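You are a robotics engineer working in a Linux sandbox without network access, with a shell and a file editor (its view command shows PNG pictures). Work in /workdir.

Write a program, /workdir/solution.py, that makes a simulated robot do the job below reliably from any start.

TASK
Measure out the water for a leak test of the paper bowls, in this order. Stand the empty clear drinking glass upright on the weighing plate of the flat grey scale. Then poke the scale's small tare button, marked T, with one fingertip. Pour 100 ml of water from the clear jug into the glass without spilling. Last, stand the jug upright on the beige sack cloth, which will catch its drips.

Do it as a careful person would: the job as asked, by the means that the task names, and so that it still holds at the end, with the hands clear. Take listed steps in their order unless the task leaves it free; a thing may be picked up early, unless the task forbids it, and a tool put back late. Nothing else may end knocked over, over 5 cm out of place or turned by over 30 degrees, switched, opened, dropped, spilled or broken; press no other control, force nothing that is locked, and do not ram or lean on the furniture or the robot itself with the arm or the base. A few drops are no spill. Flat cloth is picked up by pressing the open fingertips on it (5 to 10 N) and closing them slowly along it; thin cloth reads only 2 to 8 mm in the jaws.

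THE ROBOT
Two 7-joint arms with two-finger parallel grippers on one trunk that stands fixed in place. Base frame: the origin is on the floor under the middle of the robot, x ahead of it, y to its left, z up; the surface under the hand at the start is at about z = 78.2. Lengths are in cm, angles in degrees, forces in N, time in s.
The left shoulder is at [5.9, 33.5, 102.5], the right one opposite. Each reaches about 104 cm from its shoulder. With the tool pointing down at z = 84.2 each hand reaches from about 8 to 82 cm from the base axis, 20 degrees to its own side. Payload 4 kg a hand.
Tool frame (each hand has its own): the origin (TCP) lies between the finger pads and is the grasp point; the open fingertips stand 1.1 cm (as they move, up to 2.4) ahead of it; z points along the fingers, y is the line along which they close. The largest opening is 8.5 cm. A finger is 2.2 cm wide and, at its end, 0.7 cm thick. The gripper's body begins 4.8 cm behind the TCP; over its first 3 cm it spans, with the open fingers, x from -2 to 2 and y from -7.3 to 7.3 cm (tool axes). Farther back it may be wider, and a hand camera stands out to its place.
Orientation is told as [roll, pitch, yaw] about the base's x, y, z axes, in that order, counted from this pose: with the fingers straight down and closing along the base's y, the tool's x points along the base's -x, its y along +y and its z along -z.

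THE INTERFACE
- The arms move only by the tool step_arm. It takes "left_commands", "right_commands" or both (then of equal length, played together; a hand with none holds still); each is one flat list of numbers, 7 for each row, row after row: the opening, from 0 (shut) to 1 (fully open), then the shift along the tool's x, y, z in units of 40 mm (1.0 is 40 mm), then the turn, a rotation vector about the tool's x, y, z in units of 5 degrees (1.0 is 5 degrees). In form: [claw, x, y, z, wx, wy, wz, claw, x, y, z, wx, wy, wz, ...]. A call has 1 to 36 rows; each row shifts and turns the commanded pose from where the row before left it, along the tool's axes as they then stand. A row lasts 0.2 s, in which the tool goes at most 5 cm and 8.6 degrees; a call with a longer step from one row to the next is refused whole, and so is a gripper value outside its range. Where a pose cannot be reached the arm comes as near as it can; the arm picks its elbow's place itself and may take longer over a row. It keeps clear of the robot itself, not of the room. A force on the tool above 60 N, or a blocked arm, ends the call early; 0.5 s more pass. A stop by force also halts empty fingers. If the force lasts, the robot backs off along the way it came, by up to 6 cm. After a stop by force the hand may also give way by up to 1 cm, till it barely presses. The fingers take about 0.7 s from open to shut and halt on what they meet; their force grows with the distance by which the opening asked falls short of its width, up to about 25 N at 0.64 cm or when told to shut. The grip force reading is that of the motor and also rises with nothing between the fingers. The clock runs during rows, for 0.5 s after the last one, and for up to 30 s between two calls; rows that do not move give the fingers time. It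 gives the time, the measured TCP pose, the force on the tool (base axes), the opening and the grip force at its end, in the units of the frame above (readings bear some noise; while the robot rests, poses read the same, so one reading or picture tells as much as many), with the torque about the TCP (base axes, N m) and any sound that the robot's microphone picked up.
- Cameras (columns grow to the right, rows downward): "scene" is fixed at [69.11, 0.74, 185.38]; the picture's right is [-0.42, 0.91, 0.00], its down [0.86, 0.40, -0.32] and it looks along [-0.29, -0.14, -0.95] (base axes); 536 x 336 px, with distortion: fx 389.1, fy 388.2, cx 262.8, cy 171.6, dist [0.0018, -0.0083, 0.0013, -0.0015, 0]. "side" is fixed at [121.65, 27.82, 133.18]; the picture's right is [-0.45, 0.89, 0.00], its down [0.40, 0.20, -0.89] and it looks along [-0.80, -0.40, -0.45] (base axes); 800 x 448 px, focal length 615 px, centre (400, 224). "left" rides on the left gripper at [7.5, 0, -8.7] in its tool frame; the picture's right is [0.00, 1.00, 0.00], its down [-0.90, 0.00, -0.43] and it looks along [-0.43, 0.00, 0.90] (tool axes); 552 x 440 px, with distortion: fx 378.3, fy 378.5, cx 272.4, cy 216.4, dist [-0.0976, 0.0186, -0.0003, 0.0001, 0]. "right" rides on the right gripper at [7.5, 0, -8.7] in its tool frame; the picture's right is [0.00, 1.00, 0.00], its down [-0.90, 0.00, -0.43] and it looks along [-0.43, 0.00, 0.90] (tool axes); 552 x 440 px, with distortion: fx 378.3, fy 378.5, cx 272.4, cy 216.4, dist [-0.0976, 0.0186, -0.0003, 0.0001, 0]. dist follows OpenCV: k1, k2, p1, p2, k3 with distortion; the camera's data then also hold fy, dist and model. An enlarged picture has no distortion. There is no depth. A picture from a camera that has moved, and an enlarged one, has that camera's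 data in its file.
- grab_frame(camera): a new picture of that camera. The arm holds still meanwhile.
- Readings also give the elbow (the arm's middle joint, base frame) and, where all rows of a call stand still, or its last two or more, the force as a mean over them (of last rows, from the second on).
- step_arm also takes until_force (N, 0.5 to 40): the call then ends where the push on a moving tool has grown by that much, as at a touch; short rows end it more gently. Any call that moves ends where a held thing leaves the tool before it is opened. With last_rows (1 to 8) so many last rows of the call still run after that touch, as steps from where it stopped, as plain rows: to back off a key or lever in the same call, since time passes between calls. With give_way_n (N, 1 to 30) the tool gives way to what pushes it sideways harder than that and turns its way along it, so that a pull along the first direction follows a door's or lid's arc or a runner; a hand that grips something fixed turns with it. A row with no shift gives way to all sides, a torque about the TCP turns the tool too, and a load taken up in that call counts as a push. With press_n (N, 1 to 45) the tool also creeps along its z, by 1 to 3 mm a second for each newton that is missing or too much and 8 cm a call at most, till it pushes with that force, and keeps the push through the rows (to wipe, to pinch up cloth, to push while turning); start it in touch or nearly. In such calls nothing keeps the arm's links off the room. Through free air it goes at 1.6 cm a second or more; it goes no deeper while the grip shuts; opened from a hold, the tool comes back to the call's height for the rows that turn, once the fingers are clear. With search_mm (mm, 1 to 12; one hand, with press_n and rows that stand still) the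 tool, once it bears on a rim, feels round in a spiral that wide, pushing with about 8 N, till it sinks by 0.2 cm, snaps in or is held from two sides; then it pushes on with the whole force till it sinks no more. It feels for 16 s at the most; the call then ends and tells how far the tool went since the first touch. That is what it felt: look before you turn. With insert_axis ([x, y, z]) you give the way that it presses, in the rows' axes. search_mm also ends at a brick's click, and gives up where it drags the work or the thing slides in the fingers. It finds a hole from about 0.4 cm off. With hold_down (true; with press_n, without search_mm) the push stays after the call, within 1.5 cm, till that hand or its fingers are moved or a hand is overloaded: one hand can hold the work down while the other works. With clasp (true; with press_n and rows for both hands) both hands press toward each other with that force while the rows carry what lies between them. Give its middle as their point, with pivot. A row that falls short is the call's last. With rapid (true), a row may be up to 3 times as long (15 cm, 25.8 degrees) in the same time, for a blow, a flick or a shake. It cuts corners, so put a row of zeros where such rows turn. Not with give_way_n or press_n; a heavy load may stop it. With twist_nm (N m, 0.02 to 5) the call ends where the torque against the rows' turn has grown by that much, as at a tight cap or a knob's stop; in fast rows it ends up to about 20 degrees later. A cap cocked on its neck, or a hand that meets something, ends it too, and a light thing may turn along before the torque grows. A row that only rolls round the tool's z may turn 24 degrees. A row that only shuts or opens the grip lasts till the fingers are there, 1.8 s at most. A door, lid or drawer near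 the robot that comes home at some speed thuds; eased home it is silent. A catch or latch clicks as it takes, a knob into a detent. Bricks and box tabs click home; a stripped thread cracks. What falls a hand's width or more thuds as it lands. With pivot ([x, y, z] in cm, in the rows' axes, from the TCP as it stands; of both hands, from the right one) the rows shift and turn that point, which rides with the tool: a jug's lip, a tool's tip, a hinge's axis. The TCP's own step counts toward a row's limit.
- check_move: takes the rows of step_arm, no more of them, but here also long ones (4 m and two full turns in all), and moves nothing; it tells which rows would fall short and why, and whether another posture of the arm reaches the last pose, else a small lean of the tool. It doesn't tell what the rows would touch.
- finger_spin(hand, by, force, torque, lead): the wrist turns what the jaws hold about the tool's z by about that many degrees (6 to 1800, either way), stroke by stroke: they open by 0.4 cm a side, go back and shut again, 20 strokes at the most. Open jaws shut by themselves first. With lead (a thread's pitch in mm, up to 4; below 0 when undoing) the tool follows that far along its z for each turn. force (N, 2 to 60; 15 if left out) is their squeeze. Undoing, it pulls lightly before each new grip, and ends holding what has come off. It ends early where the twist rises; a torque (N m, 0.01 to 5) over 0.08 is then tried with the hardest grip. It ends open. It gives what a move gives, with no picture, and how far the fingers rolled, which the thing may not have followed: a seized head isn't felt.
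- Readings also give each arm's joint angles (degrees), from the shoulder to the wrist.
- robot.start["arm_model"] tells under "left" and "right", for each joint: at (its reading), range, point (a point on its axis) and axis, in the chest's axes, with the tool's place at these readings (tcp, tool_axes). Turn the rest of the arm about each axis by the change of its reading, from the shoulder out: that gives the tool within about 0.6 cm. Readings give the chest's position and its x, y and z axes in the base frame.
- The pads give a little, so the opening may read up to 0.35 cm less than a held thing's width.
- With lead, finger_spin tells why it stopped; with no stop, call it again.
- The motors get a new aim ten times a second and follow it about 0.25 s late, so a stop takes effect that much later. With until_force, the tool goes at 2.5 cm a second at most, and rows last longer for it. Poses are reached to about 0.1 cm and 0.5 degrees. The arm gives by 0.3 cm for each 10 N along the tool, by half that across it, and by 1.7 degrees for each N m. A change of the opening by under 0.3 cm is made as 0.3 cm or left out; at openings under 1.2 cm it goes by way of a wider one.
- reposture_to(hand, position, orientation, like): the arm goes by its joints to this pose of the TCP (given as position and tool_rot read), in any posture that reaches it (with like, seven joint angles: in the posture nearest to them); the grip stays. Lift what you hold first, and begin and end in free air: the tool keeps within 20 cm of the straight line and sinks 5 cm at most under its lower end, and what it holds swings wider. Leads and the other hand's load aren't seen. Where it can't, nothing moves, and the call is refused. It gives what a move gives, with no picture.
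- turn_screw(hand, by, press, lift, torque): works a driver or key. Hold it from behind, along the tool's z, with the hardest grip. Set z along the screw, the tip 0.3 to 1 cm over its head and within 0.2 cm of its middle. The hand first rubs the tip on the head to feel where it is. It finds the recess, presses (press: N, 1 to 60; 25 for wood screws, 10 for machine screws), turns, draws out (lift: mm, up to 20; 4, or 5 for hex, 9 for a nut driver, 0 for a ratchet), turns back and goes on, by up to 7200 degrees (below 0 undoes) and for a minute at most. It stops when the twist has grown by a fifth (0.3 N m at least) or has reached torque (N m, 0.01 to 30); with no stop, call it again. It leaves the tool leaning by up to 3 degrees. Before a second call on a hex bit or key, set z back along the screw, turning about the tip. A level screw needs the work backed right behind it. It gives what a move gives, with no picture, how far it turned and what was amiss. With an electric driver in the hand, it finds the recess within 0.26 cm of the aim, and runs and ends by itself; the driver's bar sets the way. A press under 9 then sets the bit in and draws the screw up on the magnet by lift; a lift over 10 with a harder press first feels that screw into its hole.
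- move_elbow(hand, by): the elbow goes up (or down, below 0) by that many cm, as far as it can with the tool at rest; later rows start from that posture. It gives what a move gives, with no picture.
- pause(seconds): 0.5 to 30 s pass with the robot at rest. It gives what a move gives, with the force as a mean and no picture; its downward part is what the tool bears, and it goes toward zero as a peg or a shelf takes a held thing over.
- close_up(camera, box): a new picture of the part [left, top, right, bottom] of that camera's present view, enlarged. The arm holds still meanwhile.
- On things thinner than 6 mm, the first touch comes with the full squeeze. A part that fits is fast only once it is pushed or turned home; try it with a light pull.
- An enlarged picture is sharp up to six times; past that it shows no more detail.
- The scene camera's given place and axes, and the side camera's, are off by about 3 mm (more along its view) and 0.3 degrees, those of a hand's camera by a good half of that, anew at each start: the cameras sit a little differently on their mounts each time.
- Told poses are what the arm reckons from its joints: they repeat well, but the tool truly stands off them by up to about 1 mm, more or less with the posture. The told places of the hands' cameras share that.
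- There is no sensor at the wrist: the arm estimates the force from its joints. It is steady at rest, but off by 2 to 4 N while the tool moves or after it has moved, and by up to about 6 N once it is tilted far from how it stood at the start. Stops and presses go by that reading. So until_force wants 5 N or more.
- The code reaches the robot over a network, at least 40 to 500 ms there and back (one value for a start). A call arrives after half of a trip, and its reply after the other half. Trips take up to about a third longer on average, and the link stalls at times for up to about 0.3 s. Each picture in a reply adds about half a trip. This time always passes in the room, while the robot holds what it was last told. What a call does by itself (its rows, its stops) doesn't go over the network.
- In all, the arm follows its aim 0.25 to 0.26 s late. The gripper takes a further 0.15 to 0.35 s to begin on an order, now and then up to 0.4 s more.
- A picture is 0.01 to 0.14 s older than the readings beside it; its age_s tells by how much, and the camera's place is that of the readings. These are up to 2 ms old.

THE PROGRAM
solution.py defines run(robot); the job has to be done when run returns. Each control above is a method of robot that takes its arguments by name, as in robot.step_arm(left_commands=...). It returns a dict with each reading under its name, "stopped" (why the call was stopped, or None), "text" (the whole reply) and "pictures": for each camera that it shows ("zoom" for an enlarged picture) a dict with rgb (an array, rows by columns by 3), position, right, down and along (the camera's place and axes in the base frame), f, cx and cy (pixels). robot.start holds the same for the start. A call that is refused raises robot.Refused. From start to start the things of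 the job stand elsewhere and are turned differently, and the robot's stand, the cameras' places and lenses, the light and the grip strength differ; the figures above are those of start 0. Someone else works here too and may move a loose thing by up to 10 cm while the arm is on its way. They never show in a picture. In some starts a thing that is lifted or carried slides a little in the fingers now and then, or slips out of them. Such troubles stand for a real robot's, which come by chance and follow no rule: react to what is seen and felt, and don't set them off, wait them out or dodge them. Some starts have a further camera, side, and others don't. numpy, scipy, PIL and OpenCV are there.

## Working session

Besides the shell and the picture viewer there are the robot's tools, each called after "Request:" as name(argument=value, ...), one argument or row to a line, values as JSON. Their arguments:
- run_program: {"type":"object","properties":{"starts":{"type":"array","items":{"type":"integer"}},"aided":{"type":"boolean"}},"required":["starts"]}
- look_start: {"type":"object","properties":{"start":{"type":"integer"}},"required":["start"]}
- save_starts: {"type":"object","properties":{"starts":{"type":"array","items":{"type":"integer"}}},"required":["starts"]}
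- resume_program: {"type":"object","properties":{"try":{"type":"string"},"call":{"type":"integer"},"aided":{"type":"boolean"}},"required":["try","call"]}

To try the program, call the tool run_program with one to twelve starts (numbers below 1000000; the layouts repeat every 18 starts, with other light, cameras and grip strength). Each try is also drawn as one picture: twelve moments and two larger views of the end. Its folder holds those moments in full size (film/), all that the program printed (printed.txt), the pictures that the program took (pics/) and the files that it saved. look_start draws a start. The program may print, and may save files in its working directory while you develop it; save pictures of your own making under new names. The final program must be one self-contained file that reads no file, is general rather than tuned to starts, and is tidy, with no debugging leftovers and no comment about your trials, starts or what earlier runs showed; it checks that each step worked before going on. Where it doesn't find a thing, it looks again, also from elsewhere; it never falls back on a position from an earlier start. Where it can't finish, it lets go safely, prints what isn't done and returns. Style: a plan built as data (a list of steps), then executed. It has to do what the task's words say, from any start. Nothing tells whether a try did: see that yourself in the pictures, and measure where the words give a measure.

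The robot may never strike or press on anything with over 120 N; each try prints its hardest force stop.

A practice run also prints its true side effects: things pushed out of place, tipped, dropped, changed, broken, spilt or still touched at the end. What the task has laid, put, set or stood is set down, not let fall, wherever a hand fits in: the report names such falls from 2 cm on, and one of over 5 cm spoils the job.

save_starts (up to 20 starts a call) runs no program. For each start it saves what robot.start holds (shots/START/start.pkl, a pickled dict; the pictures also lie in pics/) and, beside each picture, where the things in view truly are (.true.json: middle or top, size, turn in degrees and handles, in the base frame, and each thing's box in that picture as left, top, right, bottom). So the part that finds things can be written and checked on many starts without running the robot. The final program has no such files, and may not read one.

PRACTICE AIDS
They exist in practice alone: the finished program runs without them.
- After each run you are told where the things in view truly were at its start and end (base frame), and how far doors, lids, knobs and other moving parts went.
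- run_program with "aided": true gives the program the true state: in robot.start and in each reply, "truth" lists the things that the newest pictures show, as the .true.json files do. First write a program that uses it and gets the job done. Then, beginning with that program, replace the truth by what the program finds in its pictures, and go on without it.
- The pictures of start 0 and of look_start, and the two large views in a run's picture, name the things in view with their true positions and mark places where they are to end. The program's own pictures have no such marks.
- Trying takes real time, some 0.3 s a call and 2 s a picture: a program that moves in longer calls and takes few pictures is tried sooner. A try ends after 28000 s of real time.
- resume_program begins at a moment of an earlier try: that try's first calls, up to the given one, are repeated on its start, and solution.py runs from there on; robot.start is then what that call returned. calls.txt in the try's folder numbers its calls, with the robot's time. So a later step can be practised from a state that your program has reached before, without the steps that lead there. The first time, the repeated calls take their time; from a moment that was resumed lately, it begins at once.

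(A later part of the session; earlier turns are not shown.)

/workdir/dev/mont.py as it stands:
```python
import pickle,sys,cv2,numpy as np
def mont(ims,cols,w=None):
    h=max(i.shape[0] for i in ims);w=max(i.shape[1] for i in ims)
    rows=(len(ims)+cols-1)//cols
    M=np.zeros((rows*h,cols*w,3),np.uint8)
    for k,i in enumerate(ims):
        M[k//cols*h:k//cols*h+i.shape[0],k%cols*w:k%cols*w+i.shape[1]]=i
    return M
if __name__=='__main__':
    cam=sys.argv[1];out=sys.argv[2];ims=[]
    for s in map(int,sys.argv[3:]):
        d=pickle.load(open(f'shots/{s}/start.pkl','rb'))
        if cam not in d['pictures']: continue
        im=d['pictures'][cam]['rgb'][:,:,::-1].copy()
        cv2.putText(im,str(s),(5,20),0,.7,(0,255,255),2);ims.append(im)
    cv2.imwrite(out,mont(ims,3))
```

View /workdir/dev/a.png

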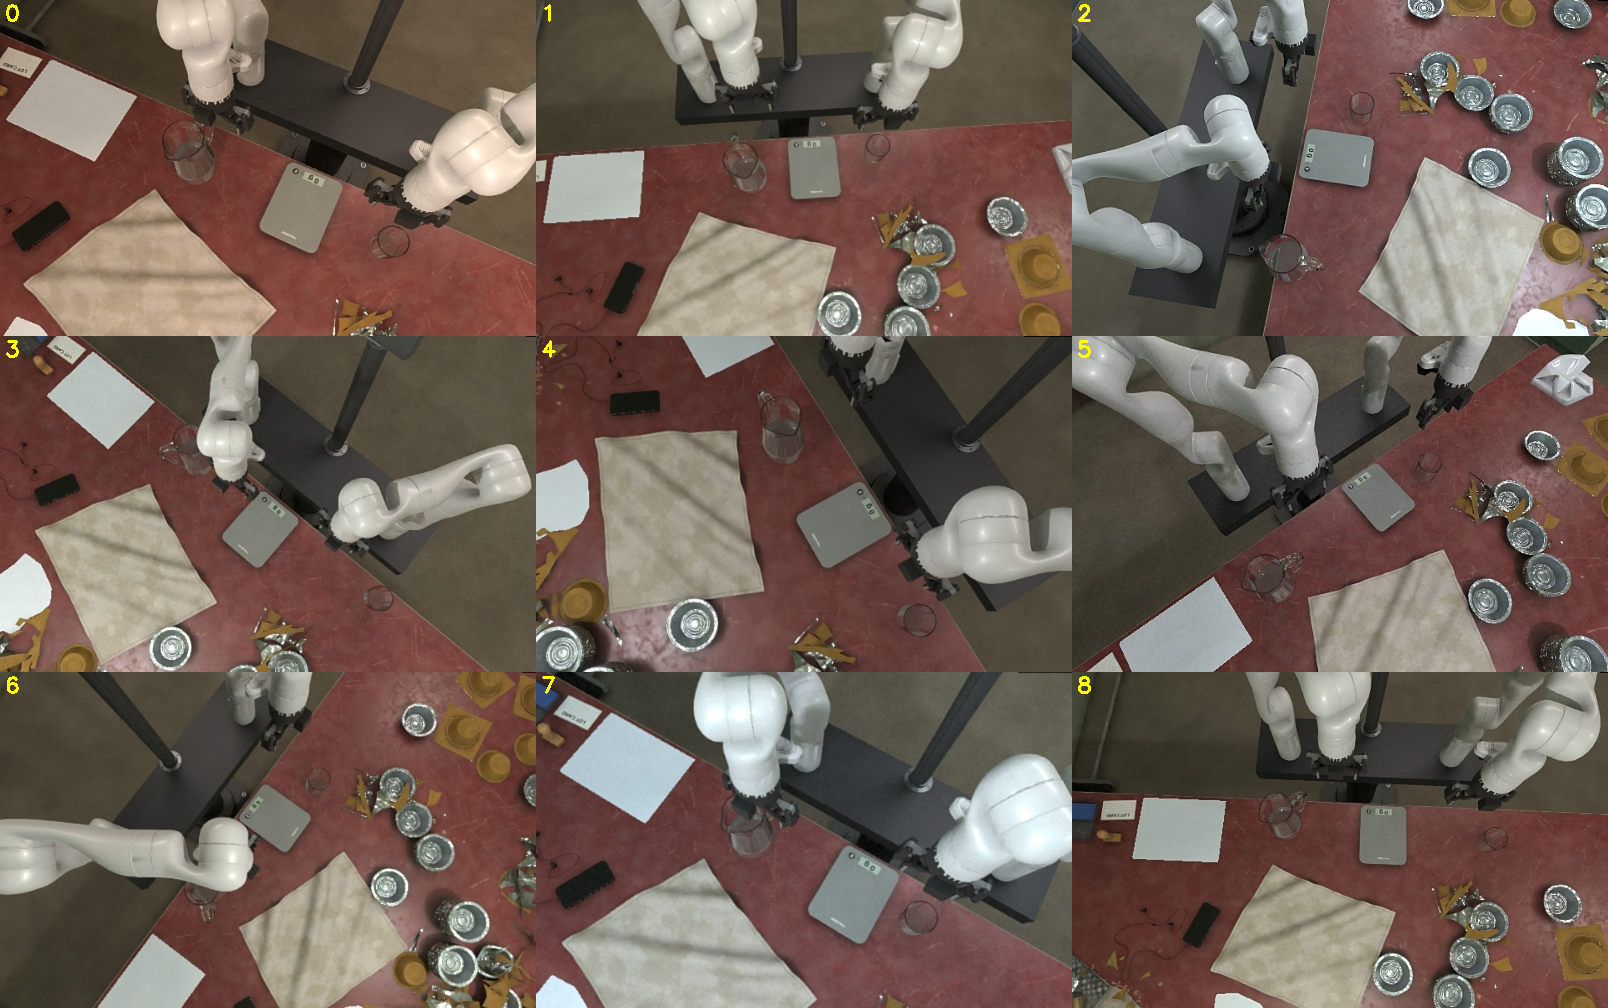

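View /workdir/dev/b.png

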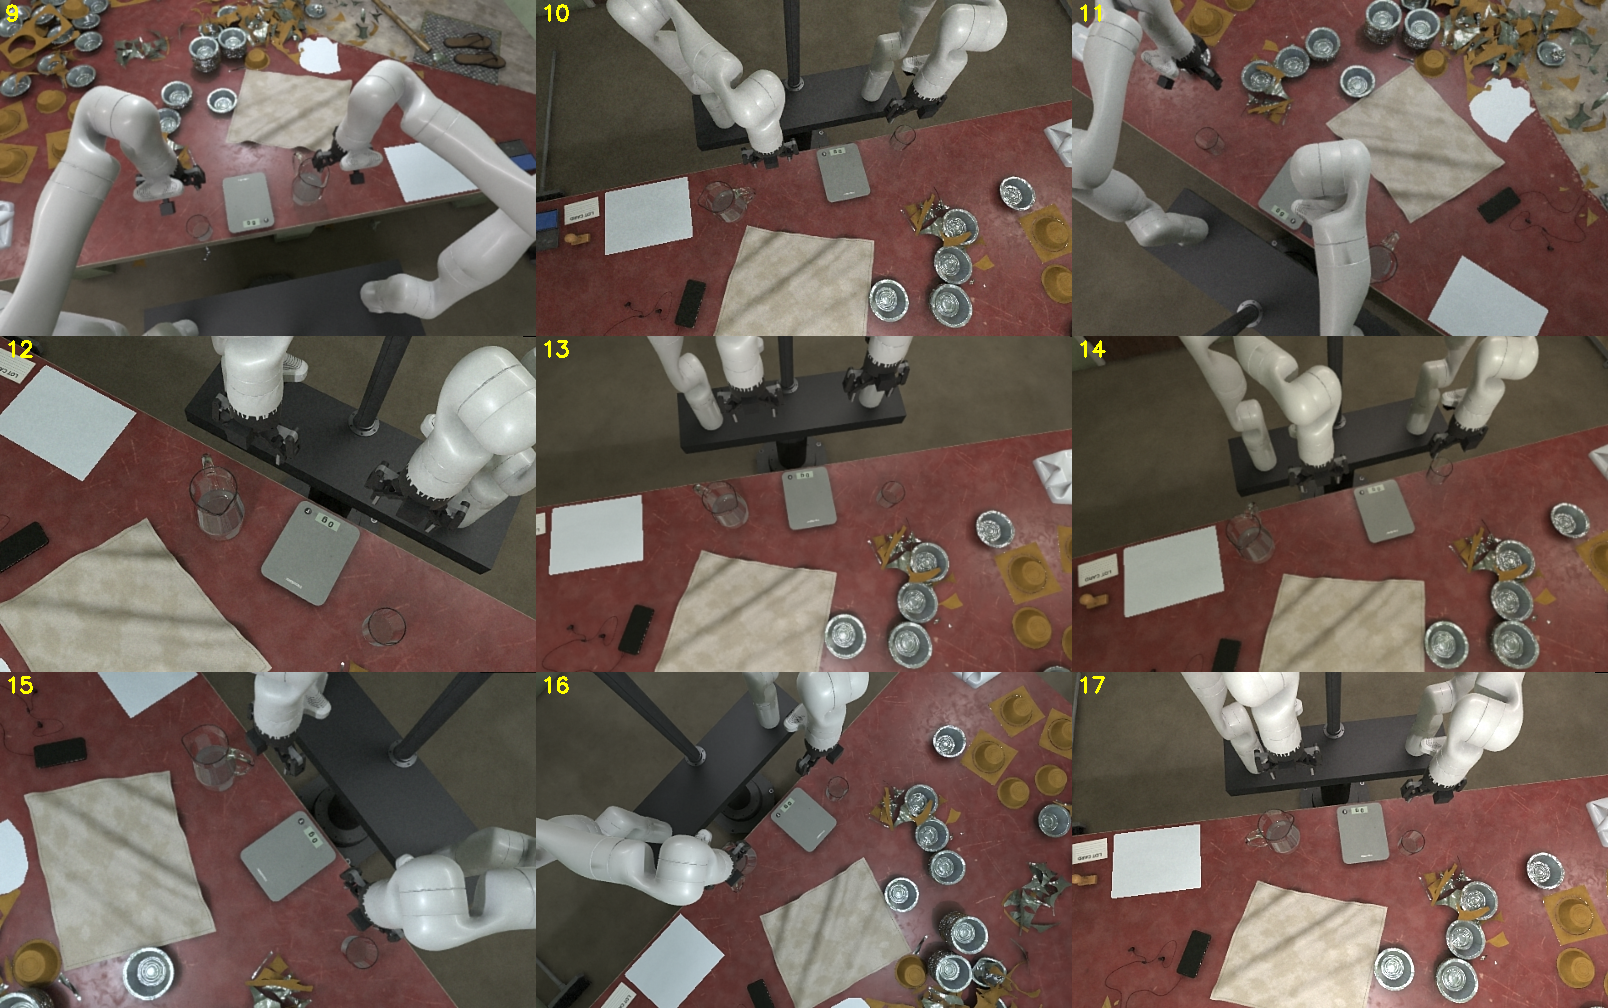

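```bash
cd /workdir; python3 dev/mont.py right dev/a.png $(seq 0 8); python3 dev/mont.py side dev/b.png 1 2 3 4 5 6
```

```text
(no output)
```

View /workdir/dev/a.png

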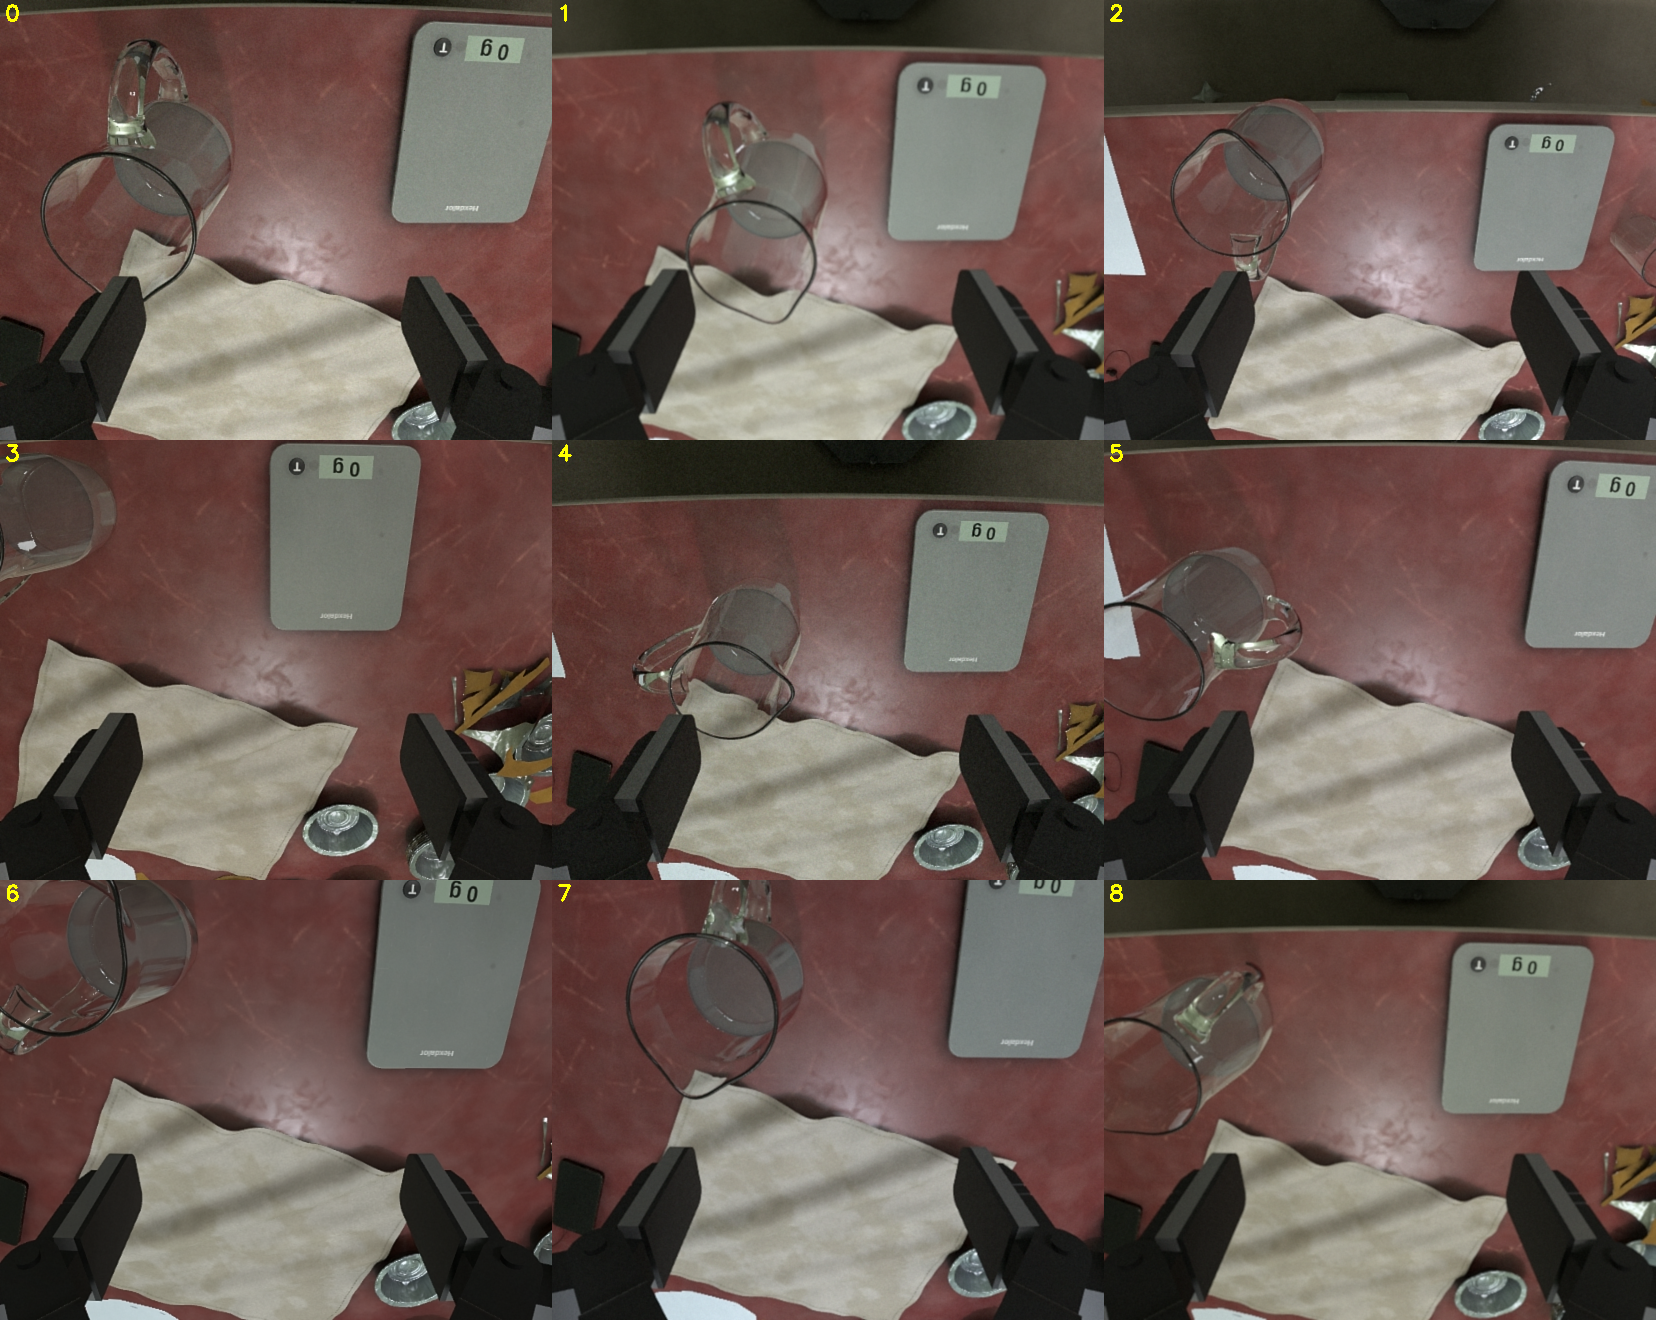

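View /workdir/dev/b.png

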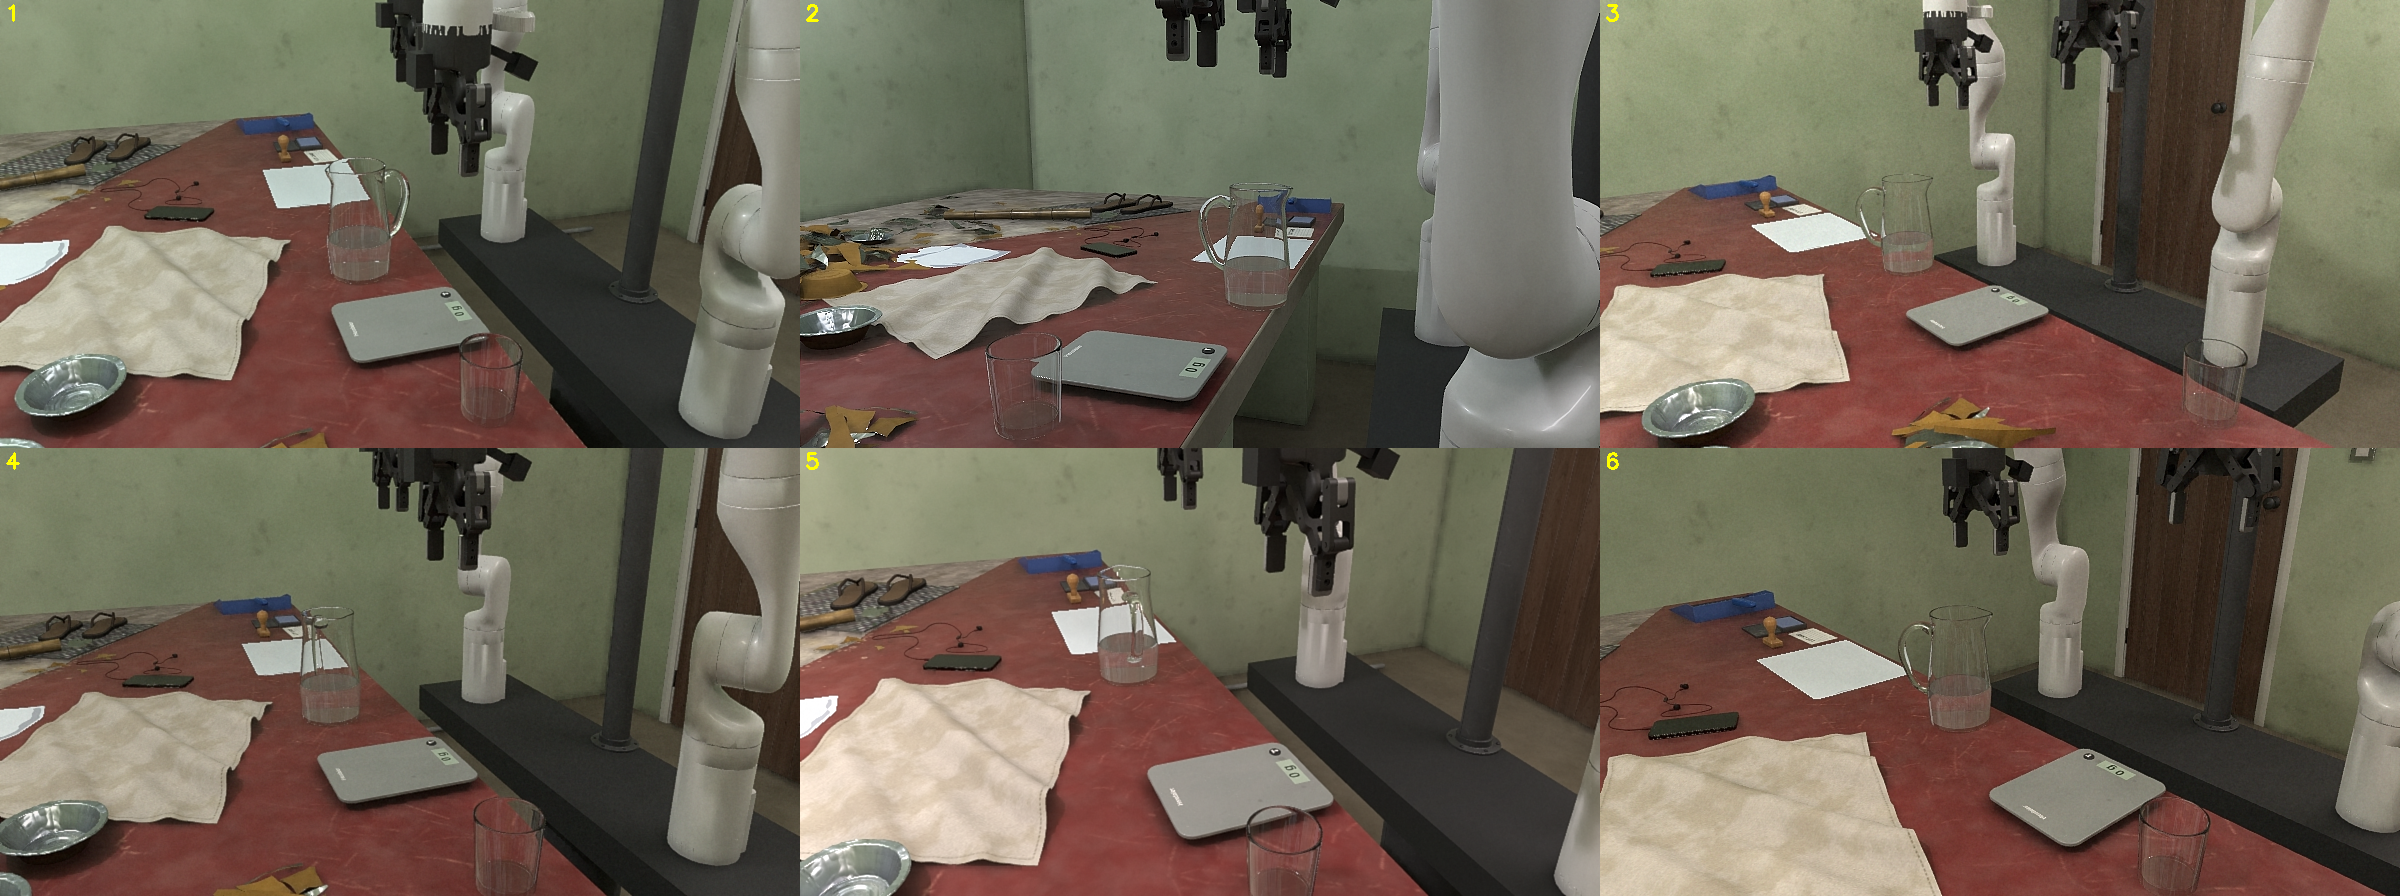

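```bash
cd /workdir; cat > dev/base.py <<'E'
import math
import numpy as np
import cv2
from scipy.spatial.transform import Rotation as Rot

UP = np.array([0.0, 0.0, 1.0])
DOWN_POSE = np.diag([-1.0, 1.0, -1.0])

def rot(axis, deg):
    a = np.asarray(axis, float)
    return Rot.from_rotvec(a / np.linalg.norm(a) * math.radians(deg)).as_matrix()

def from_rpy(rpy):
    return Rot.from_euler('xyz', rpy, degrees=True).as_matrix() @ DOWN_POSE

def to_rpy(R):
    return [float(v) for v in Rot.from_matrix(R @ DOWN_POSE).as_euler('xyz', degrees=True)]

def heading(deg):
    return np.array([math.cos(math.radians(deg)), math.sin(math.radians(deg)), 0.0])

def tool_pose(z, x):
    z = np.asarray(z, float); z = z / np.linalg.norm(z)
    x = np.asarray(x, float); x = x - z * (x @ z); x /= np.linalg.norm(x)
    return np.column_stack([x, np.cross(z, x), z])

class Bot:
    def __init__(s, robot):
        s.r = robot; s.last = robot.start
        s.claw = {'left': 1.0, 'right': 1.0}
    def pose(s, h):
        return np.array(s.last[h + '_position'], float), from_rpy(s.last[h + '_tool_rot'])
    def call(s, name, **kw):
        d = getattr(s.r, name)(**kw)
        if 'left_position' in d: s.last = d
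        if d.get('stopped'): print('STOPPED', d['stopped'])
        return d
    def rows(s, h, way, v=3.0, w=6.0, start=None):
        p, R = start or s.pose(h)
        out = []
        for q, Q in way:
            q = np.asarray(q, float)
            rv = Rot.from_matrix(R.T @ Q).as_rotvec()
            n = max(1, math.ceil(np.linalg.norm(q - p) / v), math.ceil(math.degrees(np.linalg.norm(rv)) / w))
            d = (q - p) / n; dR = Rot.from_rotvec(rv / n).as_matrix()
            for i in range(n):
                out.append([s.claw[h], *(R.T @ d / 4), *(np.degrees(rv) / n / 5)])
                R = R @ dR
            p = q
        return out
    def go(s, h, way, v=3.0, w=6.0, **kw):
        rows = s.rows(h, way, v, w)
        for i in range(0, len(rows), 36):
            d = s.call('step_arm', **{h + '_commands': [float(x) for r in rows[i:i + 36] for x in r]}, **kw)
            if d.get('stopped'): break
        return d
    def grip(s, h, c, n=2):
        s.claw[h] = c
        return s.call('step_arm', **{h + '_commands': [c, 0, 0, 0, 0, 0, 0] * n})
    def show(s, h, tag=''):
        d = s.last
        print(tag, 't', d['clock'], 'p', d[h + '_position'], 'r', d[h + '_tool_rot'], 'F', d[h + '_ft_force'], 'T', d[h + '_wrist_torque'], 'w', d[h + '_width'], 'g', d[h + '_finger_force'], 'q', d[h + '_joint angles'])

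def truth(d, name):
    for t in (d['truth']['things'] if isinstance(d['truth'], dict) else d['truth']):
        if t['name'] == name: return t
E
cat > dev/e1.py <<'E'
def run(robot):
    b = Bot(robot)
    print(type(robot.start['truth']))
    J = truth(robot.start, 'water jug'); G = truth(robot.start, 'tumbler')
    d = robot.close_up(camera='side', box=[230,120,370,285]); print(d['text']); print({k:v for k,v in d['pictures']['zoom'].items() if k!='rgb'}, d['pictures']['zoom']['rgb'].shape)
    jc = np.array(J['centre']); yaw = J['yaw']
    # left camera looks level at the jug, square to the handle
    n = heading(yaw - 90)
    if n[1] < 0: n = -n
    cam = jc + n * 36 + UP * 8
    along = jc + UP*1 - cam; along /= np.linalg.norm(along)
    print(b.last['text'])
    p, R = b.pose('right')
    d = b.go('right', [(p + [0,-5,12], R)]); print(d['text']); print(d.keys(), d['pictures'].keys())
    # camera frame in the tool
    Ct = np.column_stack([[0,1,0],[-0.9025,0,-0.4305],[-0.4305,0,0.9025]])
    right = np.cross(along, UP); right /= np.linalg.norm(right); down = np.cross(along, right)
    R = np.column_stack([right, down, along]) @ Ct.T
    p = cam - R @ [7.5, 0, -8.7]
    print(p, to_rpy(R))
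    try:
        d = b.call('reposture_to', hand='left', position=[float(x) for x in p + [0,0,5]], orientation=to_rpy(R)); print(d['text'])
        d = b.go('left', [(p, R)]); b.show('left')
    except robot.Refused as e: print('refused', e)
    d = robot.grab_frame(camera='left'); print(d['text'])
    d = robot.close_up(camera='left', box=[130,70,420,350]); print({k:v for k,v in d['pictures']['zoom'].items() if k!='rgb'}, d['pictures']['zoom']['rgb'].shape)
    print(robot.check_move(right_commands=[1,0,0,0,0,0,18, 1,0,0,0,0,0,18, 1,0,0,0,0,0,18,1,0,0,0,0,0,18]))
E
cat dev/base.py dev/e1.py > solution.py
```

```text
(no output)
```

Request:
run_program(
  starts=[0],
  aided=true,
)

```text
start 0: the program ran to its end; ended at 3 s after 6 calls; force stops 0; side effects: none; picture: runs/002_start0/film.png
truly, at the start (base frame, cm): tumbler middle [42.0, 24.6, 82.8], turned 173.0 degrees; kitchen scale pan top [43.3, 0.0, 80.0], turned -90.0 degrees; kitchen scale tare button middle [32.9, -5.5, 80.1], slid to -0.0 (shut 0.0, open 0.2); water jug middle [41.0, -31.9, 88.7], turned 174.0 degrees; sack cloth middle [80.7, -25.9, 79.0], its own corners [[69.3, 5.0, 78.3], [54.2, -39.8, 78.5], [91.3, -57.5, 79.4], [107.5, -9.9, 78.8]], 94% lying open; kitchen scale middle [41.5, 0.0, 79.1], turned -90.0 degrees; paper offcut middle [61.3, 21.8, 78.7], turned -89.0 degrees; paper offcut middle [60.2, 27.3, 78.5], turned -90.0 degrees; paper offcut middle [64.6, 19.4, 78.5], turned -86.0 degrees; long paper trimming middle [63.6, 26.0, 79.2], its own corners [[56.8, 31.6, 79.0], [60.0, 27.0, 79.6], [71.0, 21.0, 78.5], [57.9, 32.5, 78.9]], 100% lying open; paper offcut middle [62.4, 28.0, 78.7], turned -90.0 degrees; paper offcut middle [62.0, 31.6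, 80.9], turned -99.0 degrees; paper offcut middle [65.1, 23.7, 78.7], turned -90.0 degrees; paper offcut middle [63.4, 27.4, 78.9], turned -89.0 degrees; paper offcut middle [61.6, 32.9, 78.4], turned -90.0 degrees; paper offcut middle [70.4, 26.3, 80.6], turned -90.0 degrees
truly, at the end (base frame, cm): tumbler middle [42.0, 24.6, 82.8], turned 173.0 degrees; kitchen scale pan top [43.3, 0.0, 80.0], turned -90.0 degrees; kitchen scale tare button middle [32.9, -5.5, 80.1], slid to -0.0 (shut 0.0, open 0.2); water jug middle [41.0, -31.9, 88.7], turned 174.0 degrees; sack cloth middle [80.7, -25.9, 79.0], its own corners [[69.3, 5.0, 78.3], [54.2, -39.8, 78.5], [91.3, -57.5, 79.4], [107.5, -9.9, 78.8]], 94% lying open; kitchen scale middle [41.5, 0.0, 79.1], turned -90.0 degrees; paper offcut middle [61.3, 21.8, 78.7], turned -89.0 degrees; paper offcut middle [60.2, 27.3, 78.5], turned -90.0 degrees; paper offcut middle [64.6, 19.4, 78.5], turned -86.0 degrees; long paper trimming middle [63.6, 26.0, 79.2], its own corners [[56.8, 31.6, 79.0], [60.0, 27.0, 79.6], [71.0, 21.0, 78.5], [57.9, 32.5, 78.9]], 100% lying open; paper offcut middle [62.4, 28.0, 78.7], turned -90.0 degrees; paper offcut middle [62.0, 31.6, 80.9], turned -99.0 degrees; paper offcut middle [65.1, 23.7, 78.7], turned -90.0 degrees; paper offcut middle [63.4, 27.4, 78.9], turned -89.0 degrees; paper offcut middle [61.6, 32.9, 78.4], turned -90.0 degrees; paper offcut middle [70.4, 26.3, 80.6], turned -90.0 degrees
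truly, parts that move: kitchen scale tare button slides from 0 (shut) to 2 (open) mm: -0 at the start, -0 to -0 on the way, -0 at the end
 'tumbler', 'centre': [42.0, 24.6, 82.8], 'size': [8.0, 7.8, 9.2], 'yaw': 173.0, 'tilt': 0, 'foot_top_z': [78.2, 87.4]}, {'name': 'kitchen scale pan', 'top': [43.3, 0.0, 80.0], 'size': [14.6, 14.0], 'yaw': -90.0}, {'name': 'kitchen scale tare button', 'centre': [32.9, -5.5, 80.1], 'handles': [[32.9, -5.5, 80.3]], 'moves': 'slides', 'axis': [0.0, 0.0, -1.0], 'now': -0.0, 'shut_open': [0.0, 0.2]}, {'name': 'water jug', 'centre': [41.0, -31.9, 88.7], 'size': [17.5, 11.9, 21.0], 'yaw': 174.0, 'tilt': 0, 'foot_top_z': [78.2, 99.2], 'handles': [[33.0, -31.1, 91.6]]}, {'name': 'sack cloth', 'centre': [80.7, -25.9, 79.0], 'corners': [[107.5, -9.9, 78.8], [69.3, 5.0, 78.3], [54.2, -39.8, 78.5], [91.3, -57.5, 79.4]], 'top_z': 81.4, 'own_corners': [[69.3, 5.0, 78.3], [54.2, -39.8, 78.5], [91.3, -57.5, 79.4], [107.5, -9.9, 78.8]], 'lies_open': 0.94}, {'name': 'kitchen scale', 'centre': [41.5, 0.0, 79.1], 'size': [17.0, 22.0, 1.8], 'yaw': -90.0, 'tilt': 0, 'foot_top_z': [78.2, 80.0]}, {'name': 'paper offcut', 'centre': [61.3, 21.8, 78.7], 'size': [4.8, 4.7, 1.0], 'yaw': -89.0, 'tilt': 3, 'foot_top_z': [78.0, 79.4]}, {'name': 'paper offcut', 'centre': [60.2, 27.3, 78.5], 'size': [5.2, 2.5, 0.7], 'yaw': -90.0, 'tilt': 2, 'foot_top_z': [78.1, 78.9]}, {'name': 'paper offcut', 'centre': [64.6, 19.4, 78.5], 'size': [2.3, 8.5, 0.8], 'yaw': -86.0, 'tilt': 7, 'foot_top_z': [77.9, 79.2]}, {'name': 'long paper trimming', 'centre': [63.6, 26.0, 79.2], 'corners': [[71.0, 21.0, 78.5], [57.9, 32.5, 78.9], [56.8, 31.6, 79.0], [70.5, 20.2, 78.6]], 'top_z': 79.6, 'own_corners': [[56.8, 31.6, 79.0], [60.0, 27.0, 79.6], [71.0, 21.0, 78.5], [57.9, 32.5, 78.9]], 'lies_open':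 1.0}, {'name': 'paper offcut', 'centre': [62.4, 28.0, 78.7], 'size': [5.7, 4.6, 0.9], 'yaw': -90.0, 'tilt': 9, 'foot_top_z': [77.8, 79.6]}, {'name': 'paper offcut', 'centre': [62.0, 31.6, 80.9], 'size': [6.1, 16.2, 1.9], 'yaw': -99.0, 'tilt': 66, 'foot_top_z': [77.6, 84.3]}, {'name': 'paper offcut', 'centre': [65.1, 23.7, 78.7], 'size': [7.0, 7.3, 0.6], 'yaw': -90.0, 'tilt': 6, 'foot_top_z': [77.9, 79.5]}, {'name': 'paper offcut', 'centre': [63.4, 27.4, 78.9], 'size': [6.5, 9.3, 0.8], 'yaw': -89.0, 'tilt': 9, 'foot_top_z': [77.7, 80.2]}, {'name': 'paper offcut', 'centre': [61.6, 32.9, 78.4], 'size': [7.5, 4.9, 0.7], 'yaw': -90.0, 'tilt': 6, 'foot_top_z': [77.6, 79.2]}, {'name': 'paper offcut', 'centre': [70.4, 26.3, 80.6], 'size': [10.0, 8.7, 1.9], 'yaw': -90.0, 'tilt': 19, 'foot_top_z': [77.7, 83.5]}], 'pictures': {}}
```

```bash
cd /workdir; ls runs/002_start0 runs/002_start0/*/; cut -c1-600 runs/002_start0/printed.txt | grep -v '^chest\|elbow\|torque\|finger_force\|_width'; cat runs/002_start0/calls.txt | cut -c1-200
```

```text
runs/002_start0:
calls.txt
film
film.png
pics
printed.txt
solution.py

runs/002_start0/film/:
00_0s.png
01_0s.png
02_0s.png
03_0s.png
04_0s.png
05_0s.png
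06_3s.png
07_3s.png
08_3s.png
09_3s.png
10_3s.png
11_3s.png

runs/002_start0/pics/:
000_left.json
000_left.png
000_right.json
000_right.png
000_scene.json
000_scene.png
000_side.json
000_side.png
001_zoom.json
001_zoom.png
004_left.json
004_left.png
005_zoom.json
005_zoom.png
<class 'list'>
2.72 times; it has an f, cx and cy of its own
{'position': array([121.65,  27.82, 133.18]), 'right': array([-0.4509,  0.8926,  0.    ]), 'down': array([ 0.399 ,  0.2015, -0.8945]), 'along': array([-0.7984, -0.4034, -0.447 ]), 'f': 1671.0, 'cx': 671.5, 'cy': 282.4, 'age_s': 0.107} (448, 800, 3)
clock: 0.0
left_position: [42.55, 17.38, 110.81]
left_tool_rot: [0.0, 0.0, 0.0]
left_ft_force: [0.0, 0.0, 0.0]
left_joint angles: [-8.2, 15.6, -42.2, 81.0, 10.4, 87.3, 146.6]
right_position: [40.23, -22.33, 111.34]
right_tool_rot: [0.1, -0.1, -0.3]
right_ft_force: [0.0, 0.0, 0.0]
right_joint angles: [-39.0, 20.0, -78.4, 86.1, 19.6, 89.7, 141.0]
clock: 2.1
left_position: [42.55, 17.38, 110.8]
left_tool_rot: [0.0, 0.0, -0.1]
left_ft_force: [-0.3, 0.6, -1.4]
left_joint angles: [-8.2, 15.7, -42.2, 81.0, 10.5, 87.3, 146.6]
right_position: [40.2, -27.36, 123.36]
right_tool_rot: [0.2, -0.2, -0.3]
right_ft_force: [-0.8, -0.2, -0.8]
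right_joint angles: [-41.4, 18.9, -79.3, 63.4, 20.0, 111.4, 150.0]
right joints allow a turn about the tool's z of: [340.0, -40.0]
[43.6864114  -6.34050285 91.61725277] [179.99999999999994, 75.50201092688877, -96.00000000000004]
refused it found no way there; nothing moved
taken
{'position': array([ 35.08,  17.42, 119.51]), 'right': array([8.e-04, 1.e+00, 5.e-04]), 'down': array([ 0.9025, -0.0011,  0.4306]), 'along': array([ 4.306e-01,  1.000e-04, -9.025e-01]), 'f': 581.9, 'cx': 271.7, 'cy': 231.7, 'age_s': 0.113} (443, 552, 3)
{'stopped': None, 'text': 'every row is in reach', 'every row is in reach': '', 'truth': [{'name': 'tumbler', 'centre': [42.0, 24.6, 82.8], 'size': [8.0, 7.8, 9.2], 'yaw': 173.0, 'tilt': 0, 'foot_top_z': [78.2, 87.4]}, {'name': 'kitchen scale pan', 'top': [43.3, 0.0, 80.0], 'size': [14.6, 14.0], 'yaw': -90.0}, {'name': 'kitchen scale tare button', 'centre': [32.9, -5.5, 80.1], 'handles': [[32.9, -5.5, 80.3]], 'moves': 'slides', 'axis': [0.0, 0.0, -1.0], 'now': -0.0, 'shut_open': [0.0, 0.2]}, {'name': 'water jug', 'centre': [41.0, -31.9, 88.7], 'size': [17.5, 11.9, 21.0], 'yaw': 174.0, 'tilt': 
1 0.2 s close_up
2 2.1 s step_arm
3 2.6 s grab_frame
4 2.9 s close_up
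5 3.3 s check_move
```

View /workdir/runs/002_start0/pics/001_zoom.png

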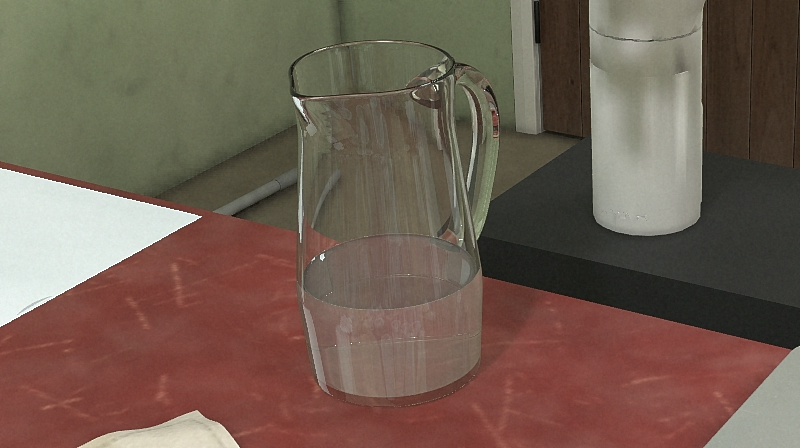

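```bash
cd /workdir; cat >> dev/base.py <<'E'

def project(pic, P):
    P = np.asarray(P, float) - pic['position']
    z = P @ pic['along']; x = P @ pic['right'] / z; y = P @ pic['down'] / z
    if 'dist' in pic:
        k1, k2, p1, p2, k3 = pic['dist']; r2 = x * x + y * y
        g = 1 + r2 * (k1 + r2 * (k2 + r2 * k3))
        x, y = x * g + 2 * p1 * x * y + p2 * (r2 + 2 * x * x), y * g + p1 * (r2 + 2 * y * y) + 2 * p2 * x * y
    return np.stack([pic['f'] * x + pic['cx'], pic.get('fy', pic['f']) * y + pic['cy']], -1)

def zoom_at(robot, cam, pic, P, half):
    c = project(pic, P); h = pic['f'] * half / ((np.asarray(P) - pic['position']) @ pic['along'])
    H, W = pic['rgb'].shape[:2]
    box = [int(max(0, c[0] - h)), int(max(0, c[1] - h)), int(min(W, c[0] + h)), int(min(H, c[1] + h))]
    return robot.close_up(camera=cam, box=box)['pictures']['zoom']
E
cat > dev/e1.py <<'E'
def run(robot):
    b = Bot(robot)
    J = truth(robot.start, 'water jug'); G = truth(robot.start, 'tumbler')
    pic = robot.start['pictures']['side']
    zoom_at(robot, 'side', pic, J['centre'], 12)
    zoom_at(robot, 'side', pic, np.array(J['handles'][0]), 7.5)
    zoom_at(robot, 'side', pic, G['centre'], 7)
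    pic = robot.start['pictures']['right']
    zoom_at(robot, 'right', pic, np.array(J['centre'])+[0,0,9], 7)
E
cat dev/base.py dev/e1.py > solution.py
```

```text
(no output)
```

Request:
run_program(
  starts=[1],
  aided=true,
)

```text
start 1: the program ran to its end; ended at 2 s after 4 calls; force stops 0; side effects: none; picture: runs/003_start1/film.png
truly, at the start (base frame, cm): tumbler middle [37.8, 26.5, 82.8], turned -150.0 degrees; kitchen scale pan top [43.3, 5.0, 80.0], turned -90.0 degrees; kitchen scale tare button middle [32.9, -0.5, 80.1], slid to -0.0 (shut 0.0, open 0.2); water jug middle [41.4, -17.9, 88.7], turned -164.0 degrees; sack cloth middle [80.7, -20.9, 79.0], its own corners [[69.3, 10.0, 78.3], [54.2, -34.8, 78.5], [91.3, -52.5, 79.4], [107.5, -4.9, 78.8]], 94% lying open; kitchen scale middle [41.5, 5.0, 79.1], turned -90.0 degrees; paper offcut middle [61.3, 26.8, 78.7], turned -89.0 degrees; paper offcut middle [60.2, 32.3, 78.5], turned -90.0 degrees; paper offcut middle [64.6, 24.4, 78.5], turned -86.0 degrees; long paper trimming middle [63.6, 31.0, 79.2], its own corners [[56.8, 36.6, 79.0], [60.0, 32.0, 79.6], [71.0, 26.0, 78.5], [57.9, 37.5, 78.9]], 100% lying open; paper offcut middle [65.1, 28.7, 78.7], turned -90.0 degrees; paper offcut middle [62.4, 33.0, 78.7], turned -90.0 degrees; paper offcut middle [62.0, 36.6, 80.9], turned -99.0 degrees; paper offcut middle [63.4, 32.4, 78.9], turned -89.0 degrees; paper offcut middle [61.6, 37.9, 78.4], turned -90.0 degrees; paper offcut middle [70.4, 31.3, 80.6], turned -90.0 degrees
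truly, at the end (base frame, cm): tumbler middle [37.8, 26.5, 82.8], turned -150.0 degrees; kitchen scale pan top [43.3, 5.0, 80.0], turned -90.0 degrees; kitchen scale tare button middle [32.9, -0.5, 80.1], slid to -0.0 (shut 0.0, open 0.2); water jug middle [41.4, -17.9, 88.7], turned -164.0 degrees; sack cloth middle [80.7, -20.9, 79.0], its own corners [[69.3, 10.0, 78.3], [54.2, -34.8, 78.5], [91.3, -52.5, 79.4], [107.5, -4.9, 78.8]], 94% lying open; kitchen scale middle [41.5, 5.0, 79.1], turned -90.0 degrees; paper offcut middle [61.3, 26.8, 78.7], turned -89.0 degrees; paper offcut middle [60.2, 32.3, 78.5], turned -90.0 degrees; paper offcut middle [64.6, 24.4, 78.5], turned -86.0 degrees; long paper trimming middle [63.6, 31.0, 79.2], its own corners [[56.8, 36.6, 79.0], [60.0, 32.0, 79.6], [71.0, 26.0, 78.5], [57.9, 37.5, 78.9]], 100% lying open; paper offcut middle [65.1, 28.7, 78.7], turned -90.0 degrees; paper offcut middle [62.4, 33.0, 78.7], turned -90.0 degrees; paper offcut middle [62.0, 36.6, 80.9], turned -99.0 degrees; paper offcut middle [63.4, 32.4, 78.9], turned -89.0 degrees; paper offcut middle [61.6, 37.9, 78.4], turned -90.0 degrees; paper offcut middle [70.4, 31.3, 80.6], turned -90.0 degrees
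truly, parts that move: kitchen scale tare button slides from 0 (shut) to 2 (open) mm: -0 at the start, -0 to -0 on the way, -0 at the end
```

```bash
cd /workdir; cat > dev/vis.py <<'E'
import json,sys
sys.path.insert(0,'/workdir/dev')
from base import *
from mont import mont
def load(path):
    d=json.load(open(path.replace('.png','.json')))
    for k in ('position','right','down','along','dist'):
        if k in d: d[k]=np.array(d[k],float)
    d['rgb']=cv2.imread(path)[:,:,::-1].copy()
    return d
def plane(pic,o,u,v,ur,vr,s=30,grid=True):
    us=np.arange(ur[0]*s,ur[1]*s)/s; vs=np.arange(vr[1]*s,vr[0]*s,-1)/s
    U,V=np.meshgrid(us,vs)
    P=np.asarray(o)+U[...,None]*np.asarray(u)+V[...,None]*np.asarray(v)
    m=project(pic,P).astype(np.float32)
    im=cv2.remap(pic['rgb'][:,:,::-1].copy(),m[...,0],m[...,1],cv2.INTER_CUBIC)
    if grid:
        for a in range(math.ceil(ur[0]),int(ur[1])+1):
            for b in range(math.ceil(vr[0]),int(vr[1])+1):
                cv2.circle(im,(int((a-ur[0])*s),int((vr[1]-b)*s)),1,(0,255,255),-1)
            if a%2==0: cv2.putText(im,str(a),(int((a-ur[0])*s)-6,12),0,.4,(0,255,255),1)
        for b in range(math.ceil(vr[0]),int(vr[1])+1):
            if b%2==0: cv2.putText(im,str(b),(0,int((vr[1]-b)*s)+4),0,.4,(0,255,255),1)
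    return im
E
cat > dev/t.py <<'E'
from vis import *
d='/workdir/runs/003_start1/pics/'
c=np.array([41.4,-17.9,78.2]); h=heading(-164)
a=plane(load(d+'001_zoom.png'),c,h,UP,(-11,11),(-3,24),30)
p=load(d+'003_zoom.png'); g=np.array([37.8,26.5,78.2]); 
v=g-p['position']; u=np.cross(v,UP); u/=np.linalg.norm(u)
b=plane(p,g,u,UP,(-6,6),(-3,13),45)
e=plane(load(d+'004_zoom.png'),c+[0,0,21],h,np.cross(UP,h),(-10,6),(-7,7),35)
H=max(x.shape[0] for x in (a,b,e))
cv2.imwrite('/workdir/dev/a.png',np.hstack([np.pad(x,((0,H-x.shape[0]),(0,0),(0,0))) for x in (a,b,e)]))
E
cd dev; python3 t.py
```

```text
(no output)
```

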